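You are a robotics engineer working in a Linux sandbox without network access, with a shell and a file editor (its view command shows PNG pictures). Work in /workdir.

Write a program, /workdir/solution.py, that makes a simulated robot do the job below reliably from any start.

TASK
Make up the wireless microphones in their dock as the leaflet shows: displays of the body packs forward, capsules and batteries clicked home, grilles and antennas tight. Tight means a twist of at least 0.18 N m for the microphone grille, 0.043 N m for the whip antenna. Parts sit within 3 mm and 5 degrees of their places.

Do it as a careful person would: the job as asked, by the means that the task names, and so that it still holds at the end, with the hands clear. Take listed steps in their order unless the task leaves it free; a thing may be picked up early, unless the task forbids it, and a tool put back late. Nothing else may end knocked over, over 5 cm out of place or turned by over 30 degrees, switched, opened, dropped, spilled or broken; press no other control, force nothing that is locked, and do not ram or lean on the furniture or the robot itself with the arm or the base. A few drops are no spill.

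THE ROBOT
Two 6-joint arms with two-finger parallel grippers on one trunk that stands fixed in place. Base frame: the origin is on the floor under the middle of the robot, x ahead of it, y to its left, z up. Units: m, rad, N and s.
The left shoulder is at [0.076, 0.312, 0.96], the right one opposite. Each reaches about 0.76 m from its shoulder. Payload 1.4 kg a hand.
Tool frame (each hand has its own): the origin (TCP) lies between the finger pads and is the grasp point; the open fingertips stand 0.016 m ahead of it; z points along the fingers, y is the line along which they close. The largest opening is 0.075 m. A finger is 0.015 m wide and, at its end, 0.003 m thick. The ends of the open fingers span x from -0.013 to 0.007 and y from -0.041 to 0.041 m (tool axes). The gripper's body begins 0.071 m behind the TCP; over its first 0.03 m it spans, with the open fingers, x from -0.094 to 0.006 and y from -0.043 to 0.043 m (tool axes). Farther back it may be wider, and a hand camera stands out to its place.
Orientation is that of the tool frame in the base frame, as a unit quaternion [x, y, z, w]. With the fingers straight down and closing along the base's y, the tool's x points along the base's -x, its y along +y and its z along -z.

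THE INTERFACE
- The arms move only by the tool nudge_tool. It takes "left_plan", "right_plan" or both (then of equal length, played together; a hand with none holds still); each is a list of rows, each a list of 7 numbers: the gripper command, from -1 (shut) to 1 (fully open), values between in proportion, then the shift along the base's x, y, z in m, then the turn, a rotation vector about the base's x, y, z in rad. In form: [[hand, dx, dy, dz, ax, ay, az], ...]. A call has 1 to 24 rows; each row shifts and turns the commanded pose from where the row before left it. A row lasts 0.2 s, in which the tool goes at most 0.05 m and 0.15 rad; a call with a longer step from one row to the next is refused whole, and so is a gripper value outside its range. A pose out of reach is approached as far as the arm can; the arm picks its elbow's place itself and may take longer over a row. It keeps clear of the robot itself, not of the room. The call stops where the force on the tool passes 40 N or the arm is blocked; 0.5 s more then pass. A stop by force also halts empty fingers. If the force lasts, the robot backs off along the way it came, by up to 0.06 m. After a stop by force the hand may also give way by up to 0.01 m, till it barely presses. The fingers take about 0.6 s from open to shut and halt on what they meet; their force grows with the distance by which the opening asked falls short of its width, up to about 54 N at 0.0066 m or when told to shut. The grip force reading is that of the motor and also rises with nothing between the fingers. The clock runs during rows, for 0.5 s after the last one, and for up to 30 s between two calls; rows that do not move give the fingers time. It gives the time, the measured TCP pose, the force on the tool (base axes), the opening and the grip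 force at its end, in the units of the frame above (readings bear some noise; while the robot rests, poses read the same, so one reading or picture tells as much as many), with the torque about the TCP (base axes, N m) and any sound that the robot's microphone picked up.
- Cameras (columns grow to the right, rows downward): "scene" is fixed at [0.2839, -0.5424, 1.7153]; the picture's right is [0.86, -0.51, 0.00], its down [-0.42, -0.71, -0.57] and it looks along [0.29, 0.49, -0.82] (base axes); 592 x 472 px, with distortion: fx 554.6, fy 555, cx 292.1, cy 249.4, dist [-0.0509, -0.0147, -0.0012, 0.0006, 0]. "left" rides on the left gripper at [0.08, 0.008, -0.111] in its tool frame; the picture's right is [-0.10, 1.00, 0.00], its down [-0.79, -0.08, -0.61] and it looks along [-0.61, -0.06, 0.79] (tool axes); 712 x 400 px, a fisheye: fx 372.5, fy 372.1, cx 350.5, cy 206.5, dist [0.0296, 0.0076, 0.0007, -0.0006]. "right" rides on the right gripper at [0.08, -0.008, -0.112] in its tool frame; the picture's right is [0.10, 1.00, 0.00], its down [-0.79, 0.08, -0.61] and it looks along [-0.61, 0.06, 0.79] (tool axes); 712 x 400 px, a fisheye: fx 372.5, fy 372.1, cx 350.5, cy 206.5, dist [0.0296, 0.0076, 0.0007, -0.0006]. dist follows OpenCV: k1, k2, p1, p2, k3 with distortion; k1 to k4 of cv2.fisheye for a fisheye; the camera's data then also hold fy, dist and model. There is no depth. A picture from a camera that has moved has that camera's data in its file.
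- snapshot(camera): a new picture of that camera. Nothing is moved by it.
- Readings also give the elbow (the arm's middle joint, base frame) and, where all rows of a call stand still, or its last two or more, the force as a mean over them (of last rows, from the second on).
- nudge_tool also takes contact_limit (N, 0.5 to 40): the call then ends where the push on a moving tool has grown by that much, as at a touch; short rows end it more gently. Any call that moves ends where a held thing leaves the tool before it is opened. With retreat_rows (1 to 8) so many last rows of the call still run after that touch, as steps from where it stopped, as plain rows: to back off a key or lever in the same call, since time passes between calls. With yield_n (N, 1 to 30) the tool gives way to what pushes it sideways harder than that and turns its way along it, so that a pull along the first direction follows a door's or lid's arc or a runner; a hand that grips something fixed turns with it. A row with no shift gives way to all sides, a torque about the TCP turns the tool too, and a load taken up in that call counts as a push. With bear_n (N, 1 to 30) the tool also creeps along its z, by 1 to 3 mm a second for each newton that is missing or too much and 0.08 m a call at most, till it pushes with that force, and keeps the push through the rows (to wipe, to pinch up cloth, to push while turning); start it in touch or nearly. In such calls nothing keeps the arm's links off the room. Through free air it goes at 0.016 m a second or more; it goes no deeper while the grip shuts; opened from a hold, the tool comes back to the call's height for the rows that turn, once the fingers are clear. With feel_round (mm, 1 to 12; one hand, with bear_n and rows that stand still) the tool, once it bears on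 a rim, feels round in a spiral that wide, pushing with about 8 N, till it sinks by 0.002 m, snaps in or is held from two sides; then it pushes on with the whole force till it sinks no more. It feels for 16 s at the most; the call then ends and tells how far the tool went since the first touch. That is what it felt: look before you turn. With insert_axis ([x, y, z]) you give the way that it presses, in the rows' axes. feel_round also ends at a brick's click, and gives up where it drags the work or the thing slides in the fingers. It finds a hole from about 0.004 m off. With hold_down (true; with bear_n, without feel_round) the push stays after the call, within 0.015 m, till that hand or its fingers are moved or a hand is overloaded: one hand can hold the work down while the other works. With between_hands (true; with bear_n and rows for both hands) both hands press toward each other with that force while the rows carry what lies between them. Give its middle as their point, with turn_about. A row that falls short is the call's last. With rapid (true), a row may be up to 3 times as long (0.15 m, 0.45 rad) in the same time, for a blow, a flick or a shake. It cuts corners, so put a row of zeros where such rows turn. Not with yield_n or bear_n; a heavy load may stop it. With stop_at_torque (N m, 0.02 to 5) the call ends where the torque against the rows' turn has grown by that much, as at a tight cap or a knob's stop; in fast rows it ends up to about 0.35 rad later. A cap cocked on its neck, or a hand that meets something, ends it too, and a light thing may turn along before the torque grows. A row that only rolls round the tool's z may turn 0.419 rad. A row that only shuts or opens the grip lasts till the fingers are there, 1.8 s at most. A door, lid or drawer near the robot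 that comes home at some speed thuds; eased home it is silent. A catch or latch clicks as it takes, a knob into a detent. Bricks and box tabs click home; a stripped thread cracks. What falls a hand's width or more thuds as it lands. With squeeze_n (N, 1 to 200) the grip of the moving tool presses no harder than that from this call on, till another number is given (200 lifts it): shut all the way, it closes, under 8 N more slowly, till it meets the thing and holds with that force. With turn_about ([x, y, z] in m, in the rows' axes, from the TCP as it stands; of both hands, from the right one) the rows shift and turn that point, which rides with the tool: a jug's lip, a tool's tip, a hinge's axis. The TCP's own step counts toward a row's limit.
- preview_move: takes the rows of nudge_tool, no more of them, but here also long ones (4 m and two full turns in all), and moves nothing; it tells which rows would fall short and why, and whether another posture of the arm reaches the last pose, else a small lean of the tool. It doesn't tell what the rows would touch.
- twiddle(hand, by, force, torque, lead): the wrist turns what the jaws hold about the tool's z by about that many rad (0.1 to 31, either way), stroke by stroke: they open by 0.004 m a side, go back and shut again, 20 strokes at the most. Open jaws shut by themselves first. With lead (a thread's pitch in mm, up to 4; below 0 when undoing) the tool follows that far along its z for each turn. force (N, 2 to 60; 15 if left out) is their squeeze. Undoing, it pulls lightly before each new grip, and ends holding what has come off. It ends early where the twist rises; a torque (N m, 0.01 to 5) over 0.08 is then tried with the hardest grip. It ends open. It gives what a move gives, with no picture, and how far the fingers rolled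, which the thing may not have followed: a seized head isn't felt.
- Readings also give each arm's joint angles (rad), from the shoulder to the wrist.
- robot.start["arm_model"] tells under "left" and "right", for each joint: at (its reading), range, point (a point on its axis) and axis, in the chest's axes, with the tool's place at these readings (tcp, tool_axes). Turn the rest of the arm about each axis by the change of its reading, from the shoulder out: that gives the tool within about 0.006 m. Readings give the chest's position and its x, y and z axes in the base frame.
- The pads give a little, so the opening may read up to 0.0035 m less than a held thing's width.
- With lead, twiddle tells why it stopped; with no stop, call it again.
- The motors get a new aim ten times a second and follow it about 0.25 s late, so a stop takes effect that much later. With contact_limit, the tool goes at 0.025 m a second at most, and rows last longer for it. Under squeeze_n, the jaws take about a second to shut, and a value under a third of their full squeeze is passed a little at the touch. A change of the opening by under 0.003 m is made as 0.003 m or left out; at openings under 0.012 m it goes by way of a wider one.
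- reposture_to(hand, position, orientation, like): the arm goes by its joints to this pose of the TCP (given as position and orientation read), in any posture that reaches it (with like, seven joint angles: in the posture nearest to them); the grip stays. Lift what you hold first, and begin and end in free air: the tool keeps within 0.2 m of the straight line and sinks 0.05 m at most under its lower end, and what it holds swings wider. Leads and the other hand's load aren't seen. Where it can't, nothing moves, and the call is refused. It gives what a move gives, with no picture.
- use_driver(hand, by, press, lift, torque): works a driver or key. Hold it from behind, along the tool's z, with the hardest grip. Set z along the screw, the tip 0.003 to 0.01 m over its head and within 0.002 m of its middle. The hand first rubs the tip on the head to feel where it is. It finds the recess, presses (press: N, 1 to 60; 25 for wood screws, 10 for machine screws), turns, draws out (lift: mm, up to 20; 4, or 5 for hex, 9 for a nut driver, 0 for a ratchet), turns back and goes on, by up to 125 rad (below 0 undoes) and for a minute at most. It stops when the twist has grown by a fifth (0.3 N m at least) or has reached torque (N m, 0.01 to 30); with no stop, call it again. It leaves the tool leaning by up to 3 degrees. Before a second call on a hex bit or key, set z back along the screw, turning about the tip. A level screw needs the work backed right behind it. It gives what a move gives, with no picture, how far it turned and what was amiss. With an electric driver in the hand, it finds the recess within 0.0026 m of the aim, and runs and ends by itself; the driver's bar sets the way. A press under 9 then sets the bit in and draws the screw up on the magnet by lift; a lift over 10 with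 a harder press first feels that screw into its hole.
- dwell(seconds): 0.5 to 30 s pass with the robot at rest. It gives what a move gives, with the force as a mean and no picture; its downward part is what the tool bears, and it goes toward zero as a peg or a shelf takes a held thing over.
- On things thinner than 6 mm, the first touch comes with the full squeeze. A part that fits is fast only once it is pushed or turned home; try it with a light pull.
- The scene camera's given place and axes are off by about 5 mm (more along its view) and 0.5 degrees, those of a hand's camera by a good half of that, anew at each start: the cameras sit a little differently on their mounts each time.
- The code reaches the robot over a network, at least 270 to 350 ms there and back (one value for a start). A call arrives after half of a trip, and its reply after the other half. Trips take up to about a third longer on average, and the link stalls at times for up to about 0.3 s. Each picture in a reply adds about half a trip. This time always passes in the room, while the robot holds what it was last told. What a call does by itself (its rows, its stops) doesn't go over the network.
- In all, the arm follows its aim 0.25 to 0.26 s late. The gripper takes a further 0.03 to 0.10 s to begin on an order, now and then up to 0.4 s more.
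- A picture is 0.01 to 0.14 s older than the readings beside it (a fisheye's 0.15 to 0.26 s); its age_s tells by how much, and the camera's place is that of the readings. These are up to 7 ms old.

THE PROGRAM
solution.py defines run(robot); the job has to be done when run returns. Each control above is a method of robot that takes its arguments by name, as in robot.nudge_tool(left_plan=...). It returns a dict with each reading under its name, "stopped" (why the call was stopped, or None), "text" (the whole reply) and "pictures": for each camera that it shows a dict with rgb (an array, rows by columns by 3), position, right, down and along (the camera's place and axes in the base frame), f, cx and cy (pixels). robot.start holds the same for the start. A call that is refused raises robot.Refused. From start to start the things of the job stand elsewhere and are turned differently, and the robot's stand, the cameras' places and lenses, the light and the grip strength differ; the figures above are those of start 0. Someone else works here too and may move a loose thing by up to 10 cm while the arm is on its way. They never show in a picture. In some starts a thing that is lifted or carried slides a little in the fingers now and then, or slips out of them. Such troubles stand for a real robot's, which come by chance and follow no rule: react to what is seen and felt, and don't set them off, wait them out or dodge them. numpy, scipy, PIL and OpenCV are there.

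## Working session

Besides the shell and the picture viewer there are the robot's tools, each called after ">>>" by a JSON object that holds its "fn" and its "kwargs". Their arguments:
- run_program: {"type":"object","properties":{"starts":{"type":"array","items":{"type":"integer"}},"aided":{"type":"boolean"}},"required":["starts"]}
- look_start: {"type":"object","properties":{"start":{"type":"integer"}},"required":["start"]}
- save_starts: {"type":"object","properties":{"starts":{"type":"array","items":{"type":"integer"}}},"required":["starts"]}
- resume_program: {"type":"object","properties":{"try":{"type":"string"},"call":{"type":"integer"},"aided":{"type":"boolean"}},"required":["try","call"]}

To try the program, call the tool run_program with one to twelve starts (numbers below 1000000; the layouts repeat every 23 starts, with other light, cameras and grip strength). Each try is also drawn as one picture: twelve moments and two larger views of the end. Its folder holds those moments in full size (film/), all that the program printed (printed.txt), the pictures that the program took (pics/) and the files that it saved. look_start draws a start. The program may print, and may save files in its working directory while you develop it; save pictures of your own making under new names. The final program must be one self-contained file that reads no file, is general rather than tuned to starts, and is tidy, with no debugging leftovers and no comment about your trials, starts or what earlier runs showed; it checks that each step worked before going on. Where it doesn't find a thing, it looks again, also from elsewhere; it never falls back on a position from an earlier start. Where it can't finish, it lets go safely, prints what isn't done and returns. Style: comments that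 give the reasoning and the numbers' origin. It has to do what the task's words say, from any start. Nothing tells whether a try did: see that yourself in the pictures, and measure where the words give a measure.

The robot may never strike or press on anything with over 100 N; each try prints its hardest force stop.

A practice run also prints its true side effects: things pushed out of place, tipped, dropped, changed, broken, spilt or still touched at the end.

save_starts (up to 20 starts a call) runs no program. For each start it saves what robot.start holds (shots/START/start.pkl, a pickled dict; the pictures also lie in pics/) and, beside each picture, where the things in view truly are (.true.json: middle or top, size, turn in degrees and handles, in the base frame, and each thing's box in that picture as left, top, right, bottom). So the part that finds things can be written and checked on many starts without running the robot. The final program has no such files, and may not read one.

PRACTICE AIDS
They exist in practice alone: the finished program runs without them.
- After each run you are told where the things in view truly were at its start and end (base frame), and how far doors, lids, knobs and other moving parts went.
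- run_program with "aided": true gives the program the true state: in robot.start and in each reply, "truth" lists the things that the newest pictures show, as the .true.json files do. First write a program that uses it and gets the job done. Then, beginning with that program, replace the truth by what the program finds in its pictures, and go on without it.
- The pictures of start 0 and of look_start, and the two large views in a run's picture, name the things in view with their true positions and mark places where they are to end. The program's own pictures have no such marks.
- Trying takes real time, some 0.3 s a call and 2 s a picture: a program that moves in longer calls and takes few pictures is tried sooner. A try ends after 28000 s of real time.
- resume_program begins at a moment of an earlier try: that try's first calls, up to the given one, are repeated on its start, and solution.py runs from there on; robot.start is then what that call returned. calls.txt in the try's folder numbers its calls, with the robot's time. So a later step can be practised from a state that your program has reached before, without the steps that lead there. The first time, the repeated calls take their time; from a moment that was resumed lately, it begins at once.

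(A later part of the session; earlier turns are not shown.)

View /workdir/view/a.png

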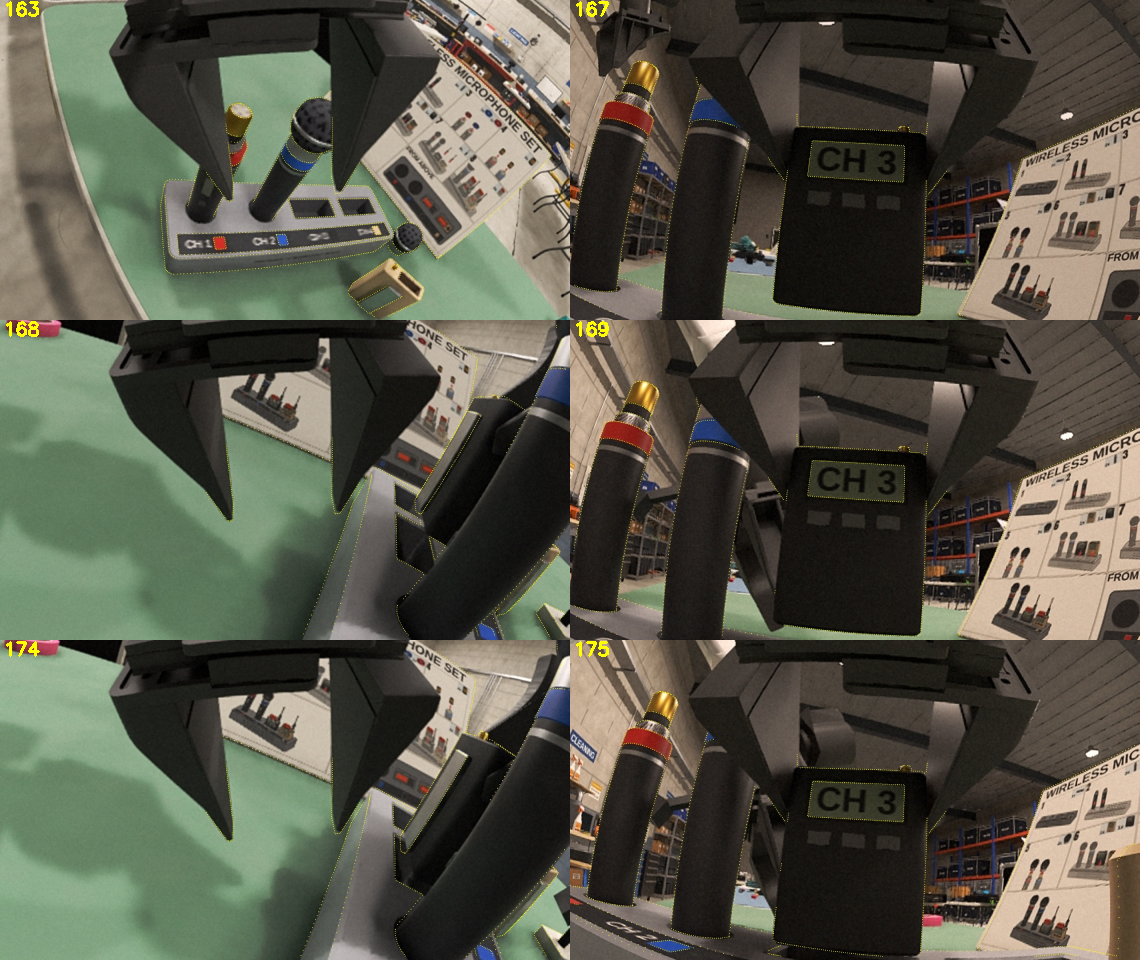

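```bash
cd /workdir && awk '/look 185 /{f=1} f' runs/057_start165/dbg.txt | grep -v 'creep\|press [0-9]' | sed -E 's/ +/ /g; s/\[ /[/g; s/ [0-9.]+s / /; s/ \[[0-9]+\]//' | cut -c1-110 | grep -v '^ look [0-9]* [a-z]* *$' | head -75; python3 dev/ovs.py 057_start165 2 2.2 400,130,660,400 168 174
```

```text
 hop [1.1 0. ] lined up [3.1 0.7 8.8 2.6 -8.5 1.6] black (551 190 841 y-20 t1)
 set in [1.3 0.7 -2.7 -2.4 -0.9 0.8] black (550 190 830 y-20 t1)
 look 187 left poor:dock 143/0.45 
 look 189 left poor:dock 142/0.46 
 look 191 left poor:dock 143/0.45 
CH3 black pack: the dock is not where it was thought to be
== CH3 black pack t=1871
 look 198 left poor:beige pack 26/0.35 
 look 200 left poor:dock 148/0.47 
 look 202 left poor:dock 134/0.47 
 hop [0. 0.] lined up [1.2 0.7 5.5 -5.7 -2.9 7.6] black (549 191 838 y-20 t1)
 set in [1.1 1.7 -3.4 -3.1 -2.5 11.6] black (549 192 829 y-19 t1)
 look 205 left poor:dock 139/0.47 
 look 207 left poor:dock 142/0.44 
 hop [0. 0.] lined up [1.5 0.7 6.3 10.8 -2.1 -26.1] black (549 190 839 y-22 t1)
 set in [0.3 0.5 -3. 7.7 3.5 -27.5] black (548 190 830 y-22 t0)
 look 210 left poor:dock 143/0.46 
 look 212 left poor:dock 143/0.43 
 look 214 left poor:dock 143/0.44 
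 hop [1.1 0. ] lined up [2.1 0.3 4.4 -0.2 4.5 -4.7] black (550 190 837 y-20 t1)
 set in [1.9 -0.1 -2.5 -3.1 5. -1.7] black (550 190 830 y-20 t1)
 look 217 left poor:dock 129/0.46 
 look 219 left poor:dock 142/0.45 
 hop [-0.5 1. ] lined up [0.9 1.8 6. 5.1 5.6 -25.8] black (548 192 839 y-22 t0)
 set in [-0.3 2.3 -4.5 1.5 6.2 -24.6] black (549 191 828 y-22 t1)
 look 222 left poor:dock 144/0.45 
 hop [-0.6 -1. ] lined up [0.1 0.2 5.1 -0.7 0.8 -23.2] black (548 190 838 y-22 t1)
 set in [-0.1 -0.4 -3.2 -0. 6.2 -21.1] black (548 190 830 y-22 t0)
 look 225 left poor:dock 137/0.46 
 look 227 left poor:dock 127/0.49 
 look 229 left poor:dock 129/0.49 
 hop [0.6 1. ] lined up [1.3 1.5 3. 1.1 -0.5 -3.9] black (550 191 835 y-20 t1)
 set in [1.3 2.1 -1.3 -2. 3.5 -4.1] black (550 192 831 y-20 t1)
 look 232 left poor:dock 139/0.45, black pack 121/0.59 
 hop [-1.1 0. ] lined up [-0.2 1. 4. 1.7 1.5 -24.8] black (548 191 836 y-22 t0)
 set in [-0.6 1. -4.8 -4. 7.4 -26.4] black (549 191 828 y-22 t1)
 look 235 left poor:dock 144/0.46 
 look 237 left poor:dock 140/0.46 
 look 239 left poor:dock 139/0.45 
 hop [0.6 -1. ] lined up [1.1 -0.2 6.5 -4. 2.1 -1.1] black (549 190 839 y-20 t1)
 set in [1.7 1.2 -3.5 -3.7 1.1 -0.5] black (550 191 829 y-20 t1)
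 look 242 left poor:dock 135/0.45 
 look 243 right poor:handle 126/0.60 
 look 244 left poor:dock 127/0.49 
 look 246 left poor:dock 132/0.43 
 hop [1.7 1. ] lined up [2.7 1.1 3.2 -1.5 -1.5 -4. ] black (551 192 836 y-20 t1)
 set in [5. 1.8 2. 2.4 -6.7 -7.1] black (553 192 834 y-20 t1)
 look 249 left poor:dock 142/0.44 
 look 251 left poor:dock 139/0.44 
 look 253 left poor:dock 140/0.43 
 look 255 left poor:dock 131/0.44 
CH3 black pack: the dock is not where it was thought to be
 weight black pack [1.]
 register 78 of 122, 1 of 1, doubt 7
== CH3 black pack t=2190
 look 264 left poor:beige pack 23/0.54 ~beige pack
 legs [('right', 70, 3, 1.0, 1.9)]
 look 269 left poor:dock 143/0.43 
CH3 black pack: the dock is not where it was thought to be
== CH3 black pack t=2250
 look 274 left -beige pack
 look 275 left poor:beige pack 22/0.56 +beige pack
 look 276 left poor:beige pack 22/0.38 
 look 278 left poor:dock 136/0.42 ~beige pack
CH3 black pack: the dock is not where it was thought to be
== CH3 black pack t=2294
 look 283 left ~beige pack
 look 285 left poor:dock 149/0.45 
CH3 black pack: the dock is not where it was thought to be
 weight black pack [0.9]
== CH3 black pack t=2346
 legs [('right', 65, 1, 0.9, 2.4)]
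 weight black pack [0.8]
 legs [('right', 70, 1, 1.0, 1.9)]
 look 302 left poor:dock 139/0.43 
```

View /workdir/view/a.png

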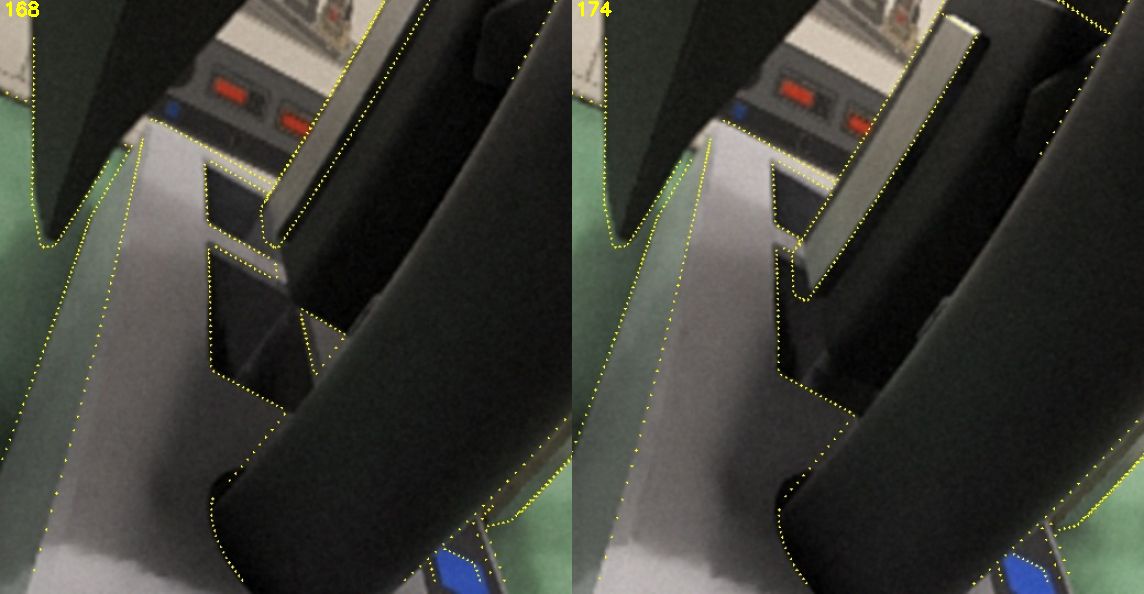

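```bash
cd /workdir && export OPENBLAS_NUM_THREADS=1 PYTHONPATH=$PYTHONPATH:dev && cat > dev/t63.py <<'E'
import sys,pickle,numpy as np
run=sys.argv[1]
for k in sys.argv[3:]:
    d=pickle.load(open('runs/%s/ov/%03d.pkl'%(run,int(k)),'rb')); o=[k,d['side']]
    for nm,tn in (('dock','charging dock'),(sys.argv[2]+' pack',sys.argv[2]+' body pack')):
        T=next((T for n,T in d['bodies'] if n==nm),None); t=next((t for t in d['truth'] if t['name']==tn),None)
        if T is not None: o+=[nm,(T[:3,3]*1e3).round(1),'%.1f'%np.degrees(np.arctan2(T[1,0],T[0,0])),'true',t and (t['centre'],t['yaw'])]
    o+=['hands',['%.1f'%np.degrees(np.arctan2(-T[1,1],-T[0,1])) for n,T in d['bodies'] if n=='palm'],'w %.1f'%(d['width']*1e3)]
    print(*o)
E
python3 dev/t63.py 057_start165 black 163 164 165 166 167 168 169 170 171 175 268 269 270 302 303
```

```text
163 left dock [514.2 193.  741. ] -24.6 true ([0.517, 0.193, 0.765], -24.0) black pack [ 392.1 -278.8  742. ] -139.3 true ([0.398, -0.281, 0.786], -139.0) hands ['-37.2', '-136.5'] w 50.2
164 right dock [514.3 192.9 741.1] -24.6 true ([0.517, 0.193, 0.765], -24.0) black pack [ 392.2 -278.9  742. ] -139.5 true ([0.398, -0.281, 0.786], -139.0) hands ['-139.5', '-43.3'] w 74.6
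165 right dock [514.3 192.9 741.1] -24.6 true ([0.517, 0.193, 0.765], -24.0) black pack [ 392.3 -279.   742. ] -139.6 true ([0.398, -0.281, 0.786], -139.0) hands ['-139.6', '-43.3'] w 74.6
166 right dock [514.3 192.9 741.1] -24.6 true ([0.517, 0.193, 0.765], -24.0) black pack [ 391.6 -278.5  772.3] -139.6 true ([0.397, -0.28, 0.816], -139.0) hands ['-139.6', '-43.3'] w 63.7
167 right dock [514.2 193.  740.9] -24.5 true ([0.517, 0.193, 0.765], -24.0) black pack [546.2 187.8 806. ] -25.2 true ([0.549, 0.189, 0.851], -25.0) hands ['-24.9', '-43.3'] w 63.7
168 left dock [515.3 193.9 741. ] -24.5 true ([0.517, 0.193, 0.765], -24.0) black pack [547.3 188.3 806. ] -27.2 true ([0.549, 0.189, 0.851], -25.0) hands ['-89.5', '-25.1'] w 50.2
169 right dock [515.4 193.8 740.9] -23.8 true ([0.517, 0.193, 0.765], -24.0) black pack [546.4 187.8 806. ] -24.8 true ([0.549, 0.189, 0.851], -25.0) hands ['-25.0', '-89.5'] w 63.7
170 left dock [515.6 193.9 740.9] -24.1 true ([0.517, 0.193, 0.765], -24.0) black pack [548.4 190.9 793. ] -28.9 true ([0.549, 0.192, 0.838], -23.0) hands ['-89.7', '-23.8'] w 50.2
171 right dock [515.5 192.7 741.1] -24.7 true ([0.517, 0.193, 0.765], -24.0) black pack [547.1 190.4 792.6] -28.2 true ([0.549, 0.192, 0.838], -23.0) hands ['-23.8', '-89.7'] w 63.7
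175 right dock [514.7 193.2 741.3] -24.6 true ([0.517, 0.193, 0.765], -24.0) black pack [546.2 189.2 792.5] -24.9 true ([0.548, 0.19, 0.838], -20.0) hands ['-20.3', '-89.7'] w 63.4
268 right dock [515.  193.3 741.4] -24.4 true ([0.517, 0.194, 0.765], -24.0) black pack [543.9 186.  805.4] -24.5 true ([0.547, 0.188, 0.851], -24.0) hands ['-24.5', '-43.4'] w 63.4
269 left dock [516.2 191.2 741.4] -22.6 true ([0.517, 0.194, 0.765], -24.0) black pack [544.9 187.5 805.3] -28.8 true ([0.547, 0.188, 0.851], -24.0) hands ['-89.8', '-24.6'] w 50.2
270 right dock [514.7 191.2 741.4] -25.1 true ([0.517, 0.194, 0.765], -24.0) black pack [544.3 186.3 805.5] -28.3 true ([0.547, 0.188, 0.851], -24.0) hands ['-24.5', '-89.9'] w 63.4
302 left dock [516.1 191.4 741.2] -23.7 true ([0.517, 0.194, 0.765], -24.0) black pack [549.3 187.8 807.8] -29.3 true ([0.55, 0.189, 0.853], -24.0) hands ['-89.9', '-25.0'] w 50.2
303 right dock [516.1 191.1 741.2] -24.7 true ([0.517, 0.194, 0.765], -24.0) black pack [549.4 186.7 808.1] -28.4 true ([0.55, 0.189, 0.853], -24.0) hands ['-24.9', '-90.0'] w 63.4
```

```bash
cd /workdir && sed -n 1,135p src/e_sight.py | grep -v '^$' | cut -c1-200; grep -n "class Frame" -A62 src/c_vision.py | grep -v '^[0-9]*-$' | cut -d- -f2- | cut -c1-200
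```

```text
# ----------------------------------------------------------------------------
# What lies where, as seen
# ----------------------------------------------------------------------------
# The robot's shelf, column, mast and turntables, measured in the scene pictures.
TRUNK = Shape('trunk', [brick((-80, 160), (-470, 470), (850, 900), HAND_COLOUR), tube(90, 0, 860, HAND_COLOUR),
                        tube(35, 900, 1500, HAND_COLOUR, at=(-20, 0))]
              + [tube(40, 900, 1000, HAND_COLOUR, at=base[:2] / MM) for base in BASE.values()])
# The leaflet is an A3 card that leans back by 28 degrees over a flat foot; its face looks along -y.
PAPER = (200, 197, 188)
LEAFLET = Shape('leaflet', [Solid([(x, y + back, z) for x in (-210, 210) for y, z in ((0, 0), (140, 263)) for back in (0, 2)],
                                  PAPER, tapered=True), brick((-210, 210), (0, 193), (0, 1), PAPER)], mottled=True)
LARGE = [LEAFLET, DOCK, HOLDER]
STOCK = LARGE + [RED_RING, BLUE_RING, BLACK_PACK, BEIGE_PACK] + 2 * [HANDLE, CAPSULE, GRILLE, ANTENNA, BATTERY]
RESTING = spread_of((1.0, 1.0, 0.05), (0.05, 0.05, 1.0))  # on the table: free only to slide and turn
REACH, CELL = 0.8, 0.01
CELLS = np.stack(np.meshgrid(np.arange(0, 1.2, CELL), np.arange(-1, 1, CELL), TABLE_Z), -1)[:, :, 0]
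def reach_to(points):
    """How far points are, in plan, from the nearer arm's turntable."""
    return np.hypot(points[..., 0] - BASE['left'][0], np.abs(points[..., 1]) - BASE['left'][1])
def steep(view, thing):
    return angle_between(view.eye - thing.middle, UP) < 68 * DEG
class Thing(Frame):
    def __init__(self, estimate, shape):
        super().__init__(estimate, None, np.eye(4), RESTING, shape)
        self.name, self.seat = shape.name, None
        self.freedom, self.pivot = RESTING, None
        self.grain = np.inf  # of the last picture in which its colours were matched; inf while its pose is in doubt
        self.fell = False
        self.slide = None  # the spread by which it may slide in a hand or a seat
    def rest_on(self, parent, local, freedom, pivot=None):
        """Set the pose, with the spread by which the thing can move there."""
        self.freedom, self.pivot = freedom, pivot
        self.put(parent, local, freedom, pivot)
    def move_to(self, T):
        self.origin = self.origin @ inverse(self.T) @ T
    def shake(self, share):
        """Allow for a move by this share of its freedom. However often it is shaken, a seat keeps its part about its axis."""
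        if self.seat and self.parent:
            keep = np.sqrt(max(1 - share ** 2, 0))
            self.estimate.fade(self.slot, np.array([keep, keep, 1, keep, keep, keep]), 0)
        self.loosen(share * self.freedom, self.pivot)
    def jolt(self, share):
        """A push on a part may have shifted all that it sits on."""
        self.shake(share)
        if isinstance(self.parent, Thing):
            self.parent.jolt(share)
    def rides_on(self, frame):
        return self.parent is frame or (isinstance(self.parent, Thing) and self.parent.rides_on(frame))
    @property
    def loose(self):
        return self.parent is None or self.parent.shape is HOLDER
    @property
    def root(self):
        """The loose thing that carries this one."""
        return self if self.loose or not isinstance(self.parent, Thing) else self.parent.root
    @property
    def middle(self):
        return place(self.T, self.shape.centre)
class Sight:
    def __init__(self, robot):
        self.robot, self.estimate, self.rng = robot, Estimate(), np.random.default_rng(0)
        self.arms = [Arm(robot, side, self.estimate) for side in BASE]
        self.arms[0].partner, self.arms[1].partner = self.arms[::-1]
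        self.fingers = {arm: [Frame(self.estimate, arm, np.eye(4), spread_of(0.2, 0.1), f) for f in FINGERS]
                        for arm in self.arms}
        self.scene = Frame(self.estimate, None, camera_pose(robot.start['pictures']['scene']), spread_of(6, 0.5))
        self.things, self.lost = [], [Thing(self.estimate, shape) for shape in STOCK]
        # Cells of the table that were seen with nothing on them: ever, and in the present search.
        self.bare, self.searched = np.zeros((2,) + CELLS.shape[:2], bool)
    def all(self, shape):
        return [thing for thing in self.things if thing.shape is shape]
    def forget(self, thing):
        if thing in self.things:
            self.things.remove(thing)
            self.lost.append(thing)
        self.searched[:] = False
    def in_view(self, view, thing):
        corners = thing.shape.centre + thing.shape.size / 2 * np.array([[0, 0, 0], *np.eye(3), *-np.eye(3)])
        return view.shows(view.project(place(thing.T, corners))).any()
    def look(self, arm=None):
        """Take a picture with an arm's camera, else the scene camera, and bring all that is known up to date.
        Gives (edge length, share found) for each thing in view.
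        """
        name, camera = (arm.side, arm.camera) if arm else ('scene', self.scene)
        picture = self.robot.snapshot(camera=name)['pictures'][name]
        if arm:
            arm.set_read(camera_pose(picture) @ inverse(arm.mount))  # the same reading with more digits
            for frame, sign in zip(self.fingers[arm], (-1, 1)):
                frame.put(arm, shift(0, sign * arm.width / 2, 0), spread_of((0.2, 0.6, 0.2), 0.1))
        view = self.view = View(picture, camera.T)
        canvas, things = Canvas(view), [thing for thing in self.things if self.in_view(view, thing)]
        for thing in things:
            thing.shake(0.12)
        seen = self.align(canvas, camera, things)
        if seen is None:
            return {}
        self.chart(canvas)
        for thing in {t.root for t in things if t.root.loose}:
            length, share = np.array([seen[t] for t in things if t.root is thing]).T
            if length @ (0.4 - share) > 3:
                thing.grain = np.inf
        # Edges only polish a pose. Colours tell where a thing has gone, or which way round it lies, so they
        # are asked again when its edges fit poorly or it shows far larger than before, but not at a grazing angle.
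        doubted = [t for t in things if t.loose and seen[t][0] > 5 and steep(view, t)
                   and (seen[t][1] < 0.6 or max(view.grain(t.middle), 0.008 * t.shape.radius) < 0.85 * t.grain)]
        if (doubted or self.lost) and self.bare.sum() > 100:
            seen.update(self.fit(view, camera, self.find(canvas, camera, doubted, seen)))
        return {thing: seen[thing] for thing in self.things if thing in seen}
    def align(self, canvas, camera, things):
        """Fit the estimate to a picture; gives None if that can't be used.
214:class Frame:
    """A pose in a parent frame (None: the room). Its error is counted in the parent's axes."""
    def __init__(self, estimate, parent, local, spread, shape=None):
        self.estimate, self.shape = estimate, shape
        self.slot = estimate.add(spread)
        self.put(parent, local, spread)
    def put(self, parent, local, spread, pivot=None):
        self.parent, self.origin = parent, local
        self.estimate.reset(self.slot, np.zeros(6))
        self.loosen(spread, pivot)
    def hang_on(self, parent, spread):
        """Change the parent and stay in place."""
        self.put(parent, inverse(parent.T) @ self.T if parent else self.T, spread)
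    def loosen(self, spread, pivot=None):
        """Add doubt. Its turns go about `pivot` (in the parent's frame), else about the shape's middle."""
        if pivot is None:
            pivot = place(self.local, self.shape.centre if self.shape else np.zeros(3))
        self.estimate.loosen(self.slot, adjoint(np.eye(3), pivot - self.local[:3, 3]) * spread)
    @property
    def local(self):
        return moved(self.origin, self.estimate.x[self.slot])
    @property
    def T(self):
        return self.parent.T @ self.local if self.parent else self.local
    def rates(self):
        """The frame's twist for each state of the estimate."""
        above = self.parent.T if self.parent else np.eye(4)
        A = self.parent.rates() if self.parent else np.zeros((6, len(self.estimate.x)))
        A[:, self.slot] = adjoint(above[:3, :3], (above @ self.local)[:3, 3])
        return A
def fit_edges(view, camera, frames, screens):
    """Move the estimate till the frames' edges lie on the picture's.
    `screens` are further (shape, pose) that only hide things. Gives the new covariance and, for each
    frame, the length of edge in view and the share of it that was found.
    """
    estimate, count = camera.estimate, len(frames)
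    start, cov, own = estimate.x.copy(), estimate.cov, np.zeros((count, 6))
    def posed():
        view.T = camera.T
        return [(f.shape, moved(f.T, own[i])) for i, f in enumerate(frames)] + screens
    bodies = posed()
    seeing = camera.rates()
    A = np.vstack([f.rates() - seeing for f in frames])
    about = np.array([adjoint(np.eye(3), T[:3, 3]) for _, T in bodies[:count]])
    prior = A @ cov @ A.T
    blocks = [slice(6 * i, 6 * i + 6) for i in range(count)]
    for i, b in enumerate(blocks):
        # Shading and shapes are never modelled exactly, so a picture may have a whole body some 0.4 pixels off.
        middle = place(bodies[i][1], frames[i].shape.centre)
        slack = adjoint(np.eye(3), middle) * spread_of(0.15, 0.25) * max(view.grain(middle) / (0.4 * MM), 1)
        prior[b, b] += slack @ slack.T
```

```bash
cd /workdir && export OPENBLAS_NUM_THREADS=1 PYTHONPATH=$PYTHONPATH:dev && cat > dev/t64.py <<'E'
# at each 'hop' line: yaw error of the estimate and of the square-in-jaws assumption
import sys,pickle,re,glob,numpy as np
N={'black ':('black pack','black body pack'),'beige ':('beige pack','beige body pack'),'batter':('battery','slim battery')}
w=lambda a:(a+45)%90-45
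for d in sorted(glob.glob('runs/%s*'%sys.argv[1])):
    out=[];last=None
    for l in open(d+'/dbg.txt'):
        if m:=re.match(r' +look (\d+)',l): k=int(m[1])
        if (m:=re.search(r'lined up.*\] (black |beige |batter)\(',l)) and (m[1]!=last or m[1]=='batter'):
            last=m[1]; p=pickle.load(open(d+'/ov/%03d.pkl'%k,'rb')); n,tn=N[m[1]]
            H=next(T for nm,T in p['bodies'] if nm=='palm'); T=min((T for nm,T in p['bodies'] if nm==n),key=lambda T:np.linalg.norm((T-H)[:3,3]))
            t=min((t for t in p['truth'] if t['name']==tn),key=lambda t:np.linalg.norm(t['centre']-H[:3,3]))
            out.append('%s est %.1f sq %.1f'%(m[1][:3],w(np.degrees(np.arctan2(T[1,0],T[0,0]))-t['yaw']),w(np.degrees(np.arctan2(H[1,1],H[0,1]))-t['yaw'])))
    print(d[-3:],' | '.join(out[:7]))
E
python3 dev/t64.py 057
```

```text
161 bei est 1.3 sq -0.4 | bat est -0.5 sq -0.0
162 bla est -0.5 sq -0.2 | bei est -0.2 sq -0.4 | bat est -0.5 sq -0.7 | bat est -0.7 sq -0.8
163 bla est -0.1 sq 0.3 | bei est -0.6 sq -0.0 | bat est -0.4 sq -0.4 | bat est -0.2 sq -0.3 | bat est -0.5 sq -0.5 | bat est -0.4 sq -0.4
164 bla est -0.5 sq 0.1 | bei est 1.8 sq -0.4 | bat est -0.1 sq 0.8 | bat est 0.5 sq 0.3
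165 bla est -4.9 sq -0.3 | bei est 0.1 sq -0.2 | bat est -1.0 sq -1.0
166 bla est -0.1 sq 0.4 | bei est 0.5 sq 0.9 | bat est -0.6 sq 0.0 | bat est -0.3 sq 0.5
167 bla est 0.1 sq -0.3 | bei est -0.4 sq -0.9 | bat est 0.1 sq -0.0 | bat est 0.1 sq -0.2 | bat est 0.5 sq -0.2 | bat est 0.8 sq -0.1 | bat est 1.0 sq -0.1
168 bla est -0.5 sq 0.0 | bei est 0.1 sq 0.0 | bat est -0.8 sq 0.2 | bat est 0.5 sq 0.8
169 bla est -1.0 sq -0.4 | bei est 1.4 sq 1.2 | bat est 0.5 sq -0.1 | bat est -0.0 sq 0.3
170 bla est -0.1 sq 0.1 | bei est 0.4 sq 0.2 | bat est -0.5 sq 0.5 | bat est -0.1 sq 0.4
171 bla est 0.1 sq 0.6 | bei est 0.0 sq -0.1 | bat est -0.3 sq -0.2 | bat est 0.4 sq 0.4 | bat est 0.5 sq 0.5 | bat est -0.2 sq 0.2
172 bla est -0.5 sq -0.4 | bei est -0.3 sq -0.6 | bat est -0.4 sq 0.3 | bat est -0.4 sq 0.1
```

```bash
cd /workdir && export OPENBLAS_NUM_THREADS=1 PYTHONPATH=$PYTHONPATH:dev && grep -n "def fade" -A8 src/c_vision.py && cat > /tmp/e1.py <<'E'
from ed import *
edit('src/e_sight.py',
('''        """Allow for a move by this share of its freedom. However often it is shaken, a seat keeps its part about its axis."""
        if self.seat and self.parent:
            keep = np.sqrt(max(1 - share ** 2, 0))
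            self.estimate.fade(self.slot, np.array([keep, keep, 1, keep, keep, keep]), 0)
''','''        """Allow for a move by this share of its freedom. However often they are shaken, a seat keeps its part about
        its axis, and the pads keep flat sides square to them."""
        keep = np.sqrt(max(1 - share ** 2, 0))
        if self.seat and self.parent:
            self.estimate.fade(self.slot, np.array([keep, keep, 1, keep, keep, keep]), 0)
        elif isinstance(self.parent, Arm) and self.shape not in ROUND:
            self.estimate.fade(self.slot, np.array([1, keep, 1, keep, 1, keep]), 0)
'''))
edit('src/e_world.py',
('''        rests, poses = RESTS.get(shape, [UPRIGHT]) + TIPPING.get(shape, []) * int(thing.T[2, 2] < -0.3), []
''','''        # A fallen part may have to be turned round as it lies before a hand can stand it up.
        as_fallen = [rest for rest in FALLS.get(shape, []) if shape not in ROUND and rest[2, :3] @ thing.T[2, :3] > 0.7]
        rests, poses = RESTS.get(shape, [UPRIGHT]) + as_fallen + TIPPING.get(shape, []) * int(thing.T[2, 2] < -0.3), []
'''))
edit('src/g_skills.py',
('''SLIDE_IN_HAND =''','''FLAT_IN_HAND = IN_HAND * [1, 1, 1, 0.25, 1, 0.25]
SLIDE_IN_HAND ='''),
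('''        thing.rest_on(arm, small_move(miss) @ inverse(grasp), IN_HAND, np.zeros(3))''',
 '''        thing.rest_on(arm, small_move(miss) @ inverse(grasp), IN_HAND if thing.shape in ROUND else FLAT_IN_HAND, np.zeros(3))'''),
('''        self.world, self.seen, self.balked = world, {}, False
''','''        self.world, self.seen, self.balked = world, {}, False
        self.failures = 0  # at the present step
'''),
('''        heading = np.arctan2(sight[1], sight[0])
        # Where the points themselves are hidden, what stands just above them tells nearly as much.
        came = any(self.go_and_view(arm.partner, spots, lambda azimuth, elevation, distance: (
            10 * distance + 3 * np.cos(azimuth - heading) ** 2 + 2 * np.abs(elevation - 20 * DEG)), busy)
            for spots in (points, points[:1] + 0.02 * UP, points[:1] + 0.04 * UP))
''','''        heading, side = np.arctan2(sight[1], sight[0]), self.world.rng.uniform(0, 2 * np.pi)
        # The view may be what made an attempt fail, so from then on chance has a say in it.
        chance = min(self.failures, 3)
        rise = 20 * DEG + chance * self.world.rng.uniform(0, 15 * DEG)

        def cost(azimuth, elevation, distance):
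            return 10 * distance + 3 * np.cos(azimuth - heading) ** 2 + 2 * np.abs(elevation - rise) - chance * np.cos(azimuth - side)

        # Where the points themselves are hidden, what stands just above them tells nearly as much.
        came = any(self.go_and_view(arm.partner, spots, cost, busy) for spots in (points, points[:1] + 0.02 * UP, points[:1] + 0.04 * UP))
'''),
('''        self.clicked, self.turned = False, 0.0
''','''        self.clicked, self.presses, self.turned = False, 0, 0.0
'''))
edit('src/h_fitting.py',
('''            length, share = self.seen.get(seat.base, (0, 0))
            shares += [share] * int(length > 8)
''','''            # The seat's own edges may be faint from there; all that moves with it can vouch for it.
            for group in ([seat.base], [thing for thing in self.world.things if thing.root is seat.base.root]):
                length, share = np.array([self.seen.get(thing, (0, 0)) for thing in group]).T
                shares += [np.average(share, weights=length)] if length.sum() > 8 else []
'''))
edit('src/i_job.py',
('''self.press(arm, self.tool_for(arm, seat.at(height) @ spin), thing.local[:3, 3], height)''','''self.press(arm, arm.T, thing.local[:3, 3], seat.fit.release)'''),
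('''            seat.clicked, seat.turned = False, 0.0
''','''            seat.clicked, seat.presses, seat.turned = False, 0, 0.0
'''),
('''            seat.clicked = seat.clicked or self.press_with_fingertips(seat)
''','''            # A click between two calls isn't heard. Such a part is known by sitting in its place, however hard it is pressed.
            seat.clicked = seat.clicked or (seat.presses > 1 and seat.sits()) or self.press_with_fingertips(seat)
'''),
('''        attempts = ATTEMPTS
        while attempts > 0 and world.arms[0].time < PATIENCE:''','''        self.failures = 0
        while self.failures < ATTEMPTS and world.arms[0].time < PATIENCE:'''),
('''                attempts -= 3 if isinstance(trouble, NoWay) else 1
                self.clear_hands(put_down=attempts % 3 == 0)  # now and then a new grasp is tried''',
'''                self.failures += 3 if isinstance(trouble, NoWay) else 1
                self.clear_hands(put_down=self.failures % 3 == 2)  # now and then a new grasp is tried'''))
edit('src/h_fitting.py',
('''        seat.take_to_be(0 if clicked else max(sunk, 0), 2)
''','''        seat.take_to_be(0 if clicked else max(sunk, 0), 2)
        seat.presses += 1
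'''))
E
python3 /tmp/e1.py && dev/build.sh dev/full.py && python3 dev/lint.py
cat > dev/t65.py <<'E'
# every fall pose must be recoverable: t65.py seed count seatindex..
from dry import *
stub(); seed,count=int(sys.argv[1]),int(sys.argv[2]); rng=np.random.default_rng(seed)
for i in map(int,sys.argv[3:]):
  for c in range(count):
    L=int(rng.choice([0,1,3,5,6,7,8,9,10,11,12,13,14,15,16,18,19,20,21,22]))
    job,w=surveyed(L); S.w,S.log,S.hidden,S.rng=w,[],{},rng; t0=time.process_time()
    for seat in job.seats[1:i]: seat_it(w,seat,min(job.loose(seat),key=lambda t:np.linalg.norm(t.middle-seat.at(0)[:3,3])))
    seat=job.seats[i]; t=job.loose(seat)[0]; rests=[r for r in RESTS.get(t.shape,[]) if r is not UPRIGHT]+FALLS.get(t.shape,[]); k=c%len(rests)
    a,b=t.middle,seat.at(0)[:3,3]
    while True:
        p=a+rng.uniform(0,.8)*(b-a)+rng.normal(size=3)*.05; T=resting(t.shape,rests[k],p,rng.uniform(0,7))
        if nearest(place(T,t.shape.skin)[None],np.zeros(len(t.shape.skin)),[(x.shape,x.T) for x in w.things if x is not t])[0]>.001 and p[0]>.27: break
    t.rest_on(None,T,RESTING); t.fell=True
    try: job.attend_to(seat)
    except Exception: S.log.append('CRASH '+" ; ".join(l.strip() for l in traceback.format_exc().splitlines() if "^^" not in l)[-500:])
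    print('ok  ' if seat.done else 'FAIL','L%d %s pose %d at %s h%.0f cpu %.0f t %.0f:'%(L,seat.name,k,(p[:2]*1e3).round(),np.arctan2(T[1,2],T[0,2])/DEG,time.process_time()-t0,w.robot.t),' | '.join(s[:50] for s in S.log),flush=True)
E
(timeout 560 python3 dev/t65.py 1 8 9 10 > /tmp/f1.txt 2>&1 & timeout 560 python3 dev/t65.py 2 6 14 12 8 6 4 2 > /tmp/f2.txt 2>&1; wait); cut -c1-220 /tmp/f1.txt /tmp/f2.txt
```

```text
194:    def fade(self, slot, keep, spread):
195-        """Let a passing error die away and a new one of that spread take its place."""
196-        self.x[slot] *= keep
197-        self.cov.T[:, slot] *= keep
198-        self.cov[:, slot] *= keep
199-        self.loosen(slot, np.asarray(spread) * np.sqrt(1 - keep ** 2))
200-
201-    def observe(self, H, value, noise, credible=np.inf):
202-        """Values that are off by more than `credible` spreads count the less, the farther off they are."""
ok   L11 CH3 black pack pose 0 at [ 520. -336.] h-178 cpu 10 t 96: 
ok   L12 CH3 black pack pose 1 at [471. -43.] h16 cpu 20 t 129: 
ok   L7 CH3 black pack pose 2 at [ 612. -429.] h153 cpu 8 t 98: 
ok   L16 CH3 black pack pose 3 at [ 516. -278.] h-125 cpu 9 t 90: 
ok   L8 CH3 black pack pose 0 at [ 640. -292.] h-52 cpu 19 t 137:   drag right tilt 50 roll -49 [52.7  0.5 22.4] [-2
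ok   L21 CH3 black pack pose 1 at [ 554. -189.] h-55 cpu 12 t 95: 
ok   L20 CH3 black pack pose 2 at [468. 125.] h14 cpu 15 t 145: 
ok   L22 CH3 black pack pose 3 at [ 326. -207.] h116 cpu 12 t 88: 
ok   L3 CH4 beige pack pose 0 at [519.  97.] h136 cpu 9 t 94: 
ok   L8 CH4 beige pack pose 1 at [540.  26.] h26 cpu 16 t 127: 
ok   L11 CH4 beige pack pose 2 at [ 588. -289.] h109 cpu 8 t 100: 
ok   L1 CH4 beige pack pose 3 at [ 305. -343.] h-153 cpu 8 t 105: 
ok   L11 CH4 beige pack pose 0 at [ 578. -275.] h49 cpu 29 t 141: 
ok   L15 CH4 beige pack pose 1 at [ 454. -449.] h31 cpu 18 t 93: 
ok   L14 CH4 beige pack pose 2 at [633. -28.] h42 cpu 37 t 195:   drag right tilt 68 roll -44 [-27.9  28.6  72.4] 
ok   L12 CH4 beige pack pose 3 at [ 551. -157.] h-89 cpu 24 t 142:   drag right tilt 15 roll -78 [ 16.9 -25.2  25.1] 
ok   L19 CH4 battery pose 0 at [ 494. -356.] h-68 cpu 9 t 103: 
ok   L7 CH4 battery pose 1 at [ 484. -161.] h-95 cpu 94 t 179: 
ok   L5 CH4 battery pose 2 at [ 574. -558.] h-164 cpu 22 t 138: 
ok   L3 CH4 battery pose 0 at [391. -12.] h-150 cpu 9 t 109: 
ok   L22 CH4 battery pose 1 at [589. -73.] h157 cpu 172 t 292:   drag right tilt 50 roll -56 [-43.1  12.9  15. ]  |   drag right tilt 30 roll -59 [-33.    0.7  15. ] 
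ok   L21 CH4 battery pose 2 at [ 496. -156.] h169 cpu 11 t 96: 
ok   L15 CH4 antenna pose 0 at [ 273. -207.] h76 cpu 16 t 339: 
ok   L16 CH4 antenna pose 0 at [ 518. -189.] h24 cpu 4 t 306: 
ok   L0 CH4 antenna pose 0 at [ 506. -295.] h95 cpu 6 t 390: 
ok   L1 CH4 antenna pose 0 at [451.   9.] h122 cpu 5 t 290: 
ok   L3 CH4 antenna pose 0 at [ 494. -168.] h95 cpu 9 t 332: 
ok   L14 CH4 antenna pose 0 at [ 459. -257.] h-40 cpu 5 t 313: 
ok   L22 CH2 grille pose 0 at [ 288. -270.] h-118 cpu 3 t 296: 
ok   L21 CH2 grille pose 1 at [ 588. -172.] h-2 cpu 8 t 323: 
ok   L9 CH2 grille pose 0 at [ 361. -123.] h113 cpu 3 t 359: 
ok   L5 CH2 grille pose 1 at [ 694. -391.] h-13 cpu 6 t 361: 
ok   L15 CH2 grille pose 0 at [ 335. -591.] h120 cpu 4 t 276: 
ok   L1 CH2 grille pose 1 at [ 454. -474.] h22 cpu 9 t 364: 
ok   L22 CH2 capsule pose 0 at [354.  26.] h-62 cpu 7 t 62: 
ok   L1 CH2 capsule pose 1 at [443.  59.] h-43 cpu 34 t 99: 
ok   L19 CH2 capsule pose 0 at [454. -46.] h47 cpu 7 t 61: 
ok   L10 CH2 capsule pose 1 at [ 441. -140.] h168 cpu 25 t 100: 
ok   L11 CH2 capsule pose 0 at [ 455. -144.] h62 cpu 15 t 100: 
ok   L15 CH2 capsule pose 1 at [ 391. -102.] h-29 cpu 31 t 100: 
ok   L15 CH2 blue ring pose 0 at [ 343. -104.] h101 cpu 2 t 56: 
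ok   L11 CH2 blue ring pose 0 at [518. -11.] h178 cpu 6 t 90: 
ok   L5 CH2 blue ring pose 0 at [512.  41.] h140 cpu 4 t 52: 
ok   L13 CH2 blue ring pose 0 at [464. 114.] h-60 cpu 2 t 51: 
ok   L9 CH2 blue ring pose 0 at [442. 188.] h-11 cpu 2 t 52: 
ok   L3 CH2 blue ring pose 0 at [514.  78.] h-143 cpu 14 t 98:   relocate grille [] 1.9
ok   L15 CH2 handle pose 0 at [325.  29.] h155 cpu 3 t 58: 
ok   L8 CH2 handle pose 0 at [528. 449.] h20 cpu 4 t 80: 
```

```bash
cd /workdir
export W=130; echo 162a; dev/seg.sh 057_start162 'it fell short' 4 3; echo 162b; dev/seg.sh 057_start162 'a pose is out of reach' 7 5; echo 162c; dev/seg.sh 057_start162 'beige pack is not where' 4 9; echo 163;  dev/seg.sh 057_start163 'gone from' 6 6; echo 169; dev/seg.sh 057_start169 'a pose is out' 6 5
```

```text
162a
 look 44 [149] left 
 seen [-3.1 -1.8 1.8 5.3 13.6 -5.6] handle(594 -131 834 y-110 t1) dock(558 -13 765 y110 t0)
 weight handle [2.1]
 [150] left hand out of reach, approached as far as the arm can: row 1 (row 1: the arm can't take that pose from this posture; sho
CH1 handle: the left arm was stopped: it fell short
 look 45 [158] scene poor:handle 26/0.44 
== CH1 handle t=218
 look 46 [161] right poor:grille 53/0.39 
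162b
 stroke sq 10 None twist 0.00 end 0.06 give [-2.7 7.5] miss [-0.5 2.6 -4.6 15. 11.3 7.7] grille(564 -57 929 y118 t1) handle(565 -5
 stroke sq 10 None twist 0.00 end 0.04 give [-2.7 7.5] miss [-0.8 1.1 -2.2 7.3 7. 7.9] grille(565 -59 929 y18 t0) handle(566 -59 8
 stroke sq 10 None twist 0.00 end 0.04 give [-2.7 7.5] miss [-0.8 0.6 -2.2 4.2 3.5 9.9] grille(565 -60 929 y-84 t1) handle(566 -59
 stroke sq 10 None twist 0.00 end 0.02 give [-2.7 7.5] miss [-0.9 0.9 -0.2 6.6 0.3 6.5] grille(566 -60 929 y177 t1) handle(566 -59
 stroke sq 10 None twist 0.07 end 0.05 give [-2.7 7.5] miss [-0.5 1.5 -4.8 8.8 10.7 5.5] grille(564 -57 929 y76 t1) handle(565 -58
 stroke sq 10 None twist 0.06 end 0.09 give [-2.7 7.5] miss [0.1 -0.8 -2. -0.8 3.2 9.8] grille(566 -60 928 y-24 t0) handle(566 -60
 stroke sq 200 [-2.4 6.6 -8.1] twist 0.09 end 0.14 give [-3.2 17.7] miss [3.2 -2.1 -3.2 -2.6 1.4 9.4] grille(561 -47 929 y-123 t5)
CH2 grille: a pose is out of reach of the right arm
 look 147 [798] scene poor:grille 8/0.29 
== CH2 grille t=1300
 look 148 [801] right 
 strokes right tilt 35 cost 2.5 [325. 425. 375.]
 look 149 [804] right 
162c
 look 169 [958] right 
 legs [('left', 30, 10, 0.4, 1.4)]
 look 170 [968] left poor:beige pack 236/0.49 
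 look 171 [972] left poor:beige pack 269/0.42, battery 23/0.58 
CH4 beige pack: the beige pack is not where it was thought to be
 look 172 [977] scene poor:grille 9/0.23 
== CH4 beige pack t=1613
 look 173 [982] right 
 legs [('left', 35, 10, 0.4, 1.4)]
 look 174 [991] left poor:beige pack 137/0.57 ~beige pack
CH4 beige pack: the beige pack is not where it was thought to be
 look 175 [994] scene poor:grille 8/0.05 ~beige pack
== CH4 beige pack t=1652
 look 176 [997] right 
163
 result [0.1 0. 0.1] true capsule c=[0.583, 0.254, 0.921] z=[0.908, 0.934] yaw -132.0 tilt 0; est-true [5.5 -1.4 -0.2]
CHECKPOINT 567
== CH1 grille t=937
 look 113 [574] left 
 look 114 [577] left poor:grille 56/0.49 
 look 115 [580] left poor:grille 74/0.49 
CH1 grille: the grille is gone from its place
 look 116 [583] scene +grille
== CH1 grille t=967
 look 117 [586] left poor:grille 78/0.52 
 legs [('left', 45, 0, 0.4, 1.0)]
 look 118 [590] left poor:grille 95/0.50 
 look 119 [593] left 
169
 look 139 [760] right 
 strokes left tilt 90 cost 3.6 [290. 355. 320.]
 look 140 [765] left 
 look 141 [769] left poor:red ring 30/0.47 
 look 142 [775] left poor:handle 14/0.35, grille 16/0.27, red ring 14/0.00 
 look 143 [778] left 
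CH2 grille: a pose is out of reach of the left arm
 look 144 [783] scene 
== CH2 grille t=1272
 look 145 [786] right 
 strokes left tilt 90 cost 3.8 [295. 350. 320.]
 look 146 [791] left poor:red ring 25/0.56 
```

```bash
cd /workdir && export W=130; echo 167; dev/seg.sh 057_start167 'too near' 5 14; echo; dev/seg.sh 057_start167 'lies otherwise' 3 14; for d in runs/057_start*; do echo -n "${d##*start}: "; awk '/^== /{if(n!=$2$3){if(c>1)printf "%s:%d ",n,c; n=$2$3; c=0}} /^   hop/{c++} END{if(c>1)printf "%s:%d",n,c; print ""}' $d/dbg.txt; done
```

```text
167
 result [0.1 0.3 0. ] true capsule c=[0.557, 0.149, 0.921] z=[0.908, 0.934] yaw 117.0 tilt 0; est-true [-1.5 1.1 0.2]
CHECKPOINT 325
== CH2 capsule t=454
 legs [('left', -45, 2, 1.6, 1.7)]
 [331] preview: left hand would fall short: row 5, 6 (row 5: the arm would meet the robot's body; short by 0.012 m and 0.0 rad; no
CH2 capsule: the left arm would come too near the robot itself
 look 76 [334] scene 
== CH2 capsule t=477
 legs [('right', 60, 5, 2.5, 1.7)]
 look 77 [340] right 
 look 78 [343] right 
 look 79 [348] right 
 look 80 [351] right 
 look 81 [354] left 
 look 82 [355] right 
CH2 capsule: a pose is out of reach of the right arm
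 look 83 [358] right 
 look 84 [363] right 
 creep 0.0 to go 21.8 [1.3 -3. 0.1 -5.9 -6.3 -7.9] capsul(374 -423 771 y97 t88)
 creep 0.0 to go 13.7 [0.7 0.1 0. -1.3 0.7 2.8] capsul(373 -419 763 y82 t89)

== CH4 battery t=2332
 legs [('right', 100, 2, 1.9, 2.1), ('left', 90, 11, 1.7, 2.6)]
 look 219 [1412] right ~leaflet ~battery
CH4 battery: the battery lies otherwise than planned for
 look 220 [1415] scene poor:battery 8/0.51, antenna 13/0.48 ~leaflet ~battery
== CH4 battery t=2366
 look 221 [1418] right poor:beige pack 11/0.09 
 legs [('right', 100, 8, 1.4, 2.1), ('left', 90, 11, 1.7, 2.6)]
 look 222 [1421] right 
 look 223 [1424] right poor:dock 159/0.53 ~leaflet
CH4 battery: the battery lies otherwise than planned for
 look 224 [1427] scene poor:battery 8/0.51 ~battery
== CH4 battery t=2419
 look 225 [1430] right 
 legs [('right', 110, 2, 1.4, 2.6), ('left', 90, 11, 1.7, 2.6)]
 look 226 [1433] right 
 look 227 [1436] right 
 look 228 [1444] right 
161: CH2grille:2 
162: CH1handle:6 CH1red:2 
163: CH4antenna:2 CH4battery:3
164: CH4antenna:12 
165: CH3black:12 
166: CH2handle:2 CH2capsule:3 
167: CH3black:2 CH4battery:4
168: CH2grille:2 
169: CH1red:2 
170: CH1capsule:4 
171: CH3battery:2 CH4battery:2
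172: CH2blue:2 CH1grille:2 CH4antenna:3 
```

```bash
cd /workdir && export OPENBLAS_NUM_THREADS=1 PYTHONPATH=$PYTHONPATH:dev; python3 dev/ovs.py 057_start162 3 0.6 - 170 171 174 177 178 180; W=125 dev/seg.sh 057_start162 'look 176 ' 0 50 | grep -v creep; awk '/== CH4 antenna/{f=1} /strokes/{if(f)exit} f' runs/057_start164/dbg.txt | grep -v 'creep' | sed -E 's/ +/ /g; s/\[ /[/g; s/ [0-9.]+s / /; s/ \[[0-9]+\]//' | cut -c1-120 | grep -v '^ look [0-9]* [a-z]* *$' | head -50
```

```text
 look 176 [997] right 
 legs [('left', 40, 11, 0.3, 1.4)]
 look 177 [1002] left poor:blue ring 19/0.58, beige pack 169/0.50 
 look 178 [1006] left poor:beige pack 207/0.54 
 look 179 [1011] left poor:beige pack 211/0.49 
 [1013] stopped in row 5 (left hand): the held thing left the tool; the commanded pose is now the measured one
CH4 beige pack: the left arm was stopped: stopped in row 5 (left hand): the held thing left the tool; the commanded pose is n
 weight beige pack [0.5]
the beige pack slipped out of the left hand
 look 180 [1017] scene poor:grille 10/0.33, beige pack 30/0.57 +beige pack
== CH4 beige pack t=1699
 look 181 [1020] right ~beige pack
 legs [('left', 45, 11, 0.3, 1.4)]
 look 182 [1026] left poor:beige pack 163/0.59 ~beige pack
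CH4 beige pack: the beige pack is not where it was thought to be
 look 183 [1029] scene poor:grille 11/0.31, beige pack 31/0.33 
== CH4 beige pack t=1730
 look 184 [1034] right ~beige pack
 legs [('left', 50, 11, 0.3, 1.5)]
 look 185 [1043] left poor:blue ring 14/0.57 ~beige pack
CH4 beige pack: the beige pack is not where it was thought to be
 look 186 [1048] scene poor:grille 10/0.15 ~beige pack
== CH4 beige pack t=1777
 look 187 [1053] right 
 legs [('left', 55, 11, 0.3, 1.5)]
 look 188 [1062] left 
 look 189 [1065] left poor:dock 124/0.59, red ring 21/0.56 
 [1068] stopped in row 3 (left hand): the held thing left the tool; the commanded pose is now the measured one
CH4 beige pack: the left arm was stopped: stopped in row 3 (left hand): the held thing left the tool; the commanded pose is n
 weight beige pack [0.8]
the beige pack slipped out of the left hand
 look 190 [1074] scene poor:grille 10/0.27 
== CH4 beige pack t=1826
 look 191 [1075] scene poor:grille 10/0.04 
 look 192 [1080] right 
 look 193 [1083] right +beige pack
 legs [('left', 60, 10, 0.4, 1.7)]
 look 194 [1093] left 
 look 195 [1096] left poor:grille 24/0.58, red ring 22/0.57 
 look 196 [1100] left 
 look 197 [1103] left poor:beige pack 182/0.56 
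 look 198 [1106] right 
 look 199 [1107] left poor:beige pack 182/0.59 
 look 200 [1110] right 
 look 201 [1111] left 
 look 202 [1113] right 
 look 203 [1114] left poor:beige pack 179/0.60 
 look 204 [1117] right 
 look 205 [1118] left 
 look 206 [1121] right 
 look 207 [1122] left 
== CH4 antenna t=1982
 legs [('left', 55, 5, 0.4, 0.9)]
 look 186 left poor:grille 11/0.52 
 look 188 left poor:grille 10/0.52, beige pack 127/0.41 
 look 190 left poor:beige pack 126/0.39 
 hop [0. 0.] lined up [1.2 -0.2 3.2 -17.3 -16.8 -7.9] antenn(643 254 885 y-25 t2)
 set in [4. -0.9 0.8 -17.3 -21.2 -10.4] antenn(646 254 883 y-25 t2)
 look 191 left poor:beige pack 126/0.38 
 look 193 left poor:beige pack 125/0.40 
 look 195 left poor:beige pack 122/0.39 
 look 197 left poor:beige pack 124/0.43 
 look 199 left poor:beige pack 115/0.39 
 hop [0. 0.] lined up [0.7 0.3 2.6 -1. -2.6 3.5] antenn(644 252 887 y-24 t2)
 set in [0.2 0.5 -2.2 -0.7 1.4 5.9] antenn(644 252 883 y-24 t2)
 look 201 left poor:beige pack 128/0.41 
 seen [0.4 -2.3 4.6 32. 9.6 -7.7] antenn(644 252 883 y-24 t2) beige (639 235 797 y84 t1)
 look 202 left poor:beige pack 129/0.45 
 look 204 left poor:beige pack 119/0.43 
 look 206 left poor:beige pack 124/0.44 
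 look 208 left poor:beige pack 118/0.40 
 hop [1.1 0. ] lined up [2.1 0.5 8.2 -8.8 -11.3 4.7] antenn(645 253 892 y-24 t1)
 set in [2. 1.2 -1.4 -2.6 -1.4 4.3] antenn(645 253 883 y-24 t1)
 look 209 left poor:beige pack 129/0.43 
 look 211 left poor:beige pack 119/0.37 
 look 213 left poor:beige pack 121/0.42 
 look 215 left poor:beige pack 116/0.39 
 look 217 left poor:beige pack 120/0.44 
 hop [-0.5 1. ] lined up [-0.1 -0.9 3.6 -3.3 -3.4 -4. ] antenn(644 251 888 y-24 t2)
 set in [0.6 -0.7 -2.4 -1.9 -0.9 -3.3] antenn(645 251 883 y-24 t2)
 look 219 left poor:beige pack 131/0.36 
 seen [0.9 -2.9 4.8 33.9 25.7 -24. ] antenn(645 252 883 y-24 t2) beige (639 235 796 y85 t0)
 look 220 left poor:beige pack 131/0.42 
 look 222 left poor:beige pack 122/0.40 
 look 224 left poor:beige pack 124/0.43 
 look 226 left poor:beige pack 124/0.43 
 look 228 left poor:beige pack 115/0.39 
 hop [-0.6 -1. ] lined up [2.5 -1. 7.1 -5.4 -3.5 -4. ] antenn(645 252 891 y-22 t1)
CH4 antenna: the antenna has turned in the hand
 look 229 left poor:beige pack 115/0.43 
 look 230 scene poor:holder 27/0.08 
== CH4 antenna t=2190
 look 232 right poor:dock 104/0.38 
 look 234 right poor:dock 104/0.33 
 look 235 left poor:beige pack 121/0.58 
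 look 236 right poor:dock 107/0.37 
 look 237 left poor:beige pack 124/0.56 
 look 238 right poor:dock 118/0.49 
 look 239 left poor:beige pack 115/0.56 
 hop [0. 0.] lined up [1.7 -0.6 6. -10.9 6.4 0.3] antenn(644 257 887 y-23 t2)
 set in [5.3 -1.2 2.2 -10.3 1.9 0.5] antenn(648 256 883 y-23 t2)Traceback (most recent call last):
  File "/workdir/dev/ovs.py", line 9, in <module>
    cv2.imwrite('view/a.png',np.vstack([np.hstack(ims[i:i+cols]) for i in range(0,len(ims),cols)]))
                                        ~~~~~~~~~^^^^^^^^^^^^^^^
    return _nx.concatenate(arrs, 1, dtype=dtype, casting=casting)
           ~~~~~~~~~~~~~~~^^^^^^^^^^^^^^^^^^^^^^^^^^^^^^^^^^^^^^^
ValueError: all the input array dimensions except for the concatenation axis must match exactly, but along dimension 0, the array at index 0 has size 240 and the array at index 2 has size 283
```

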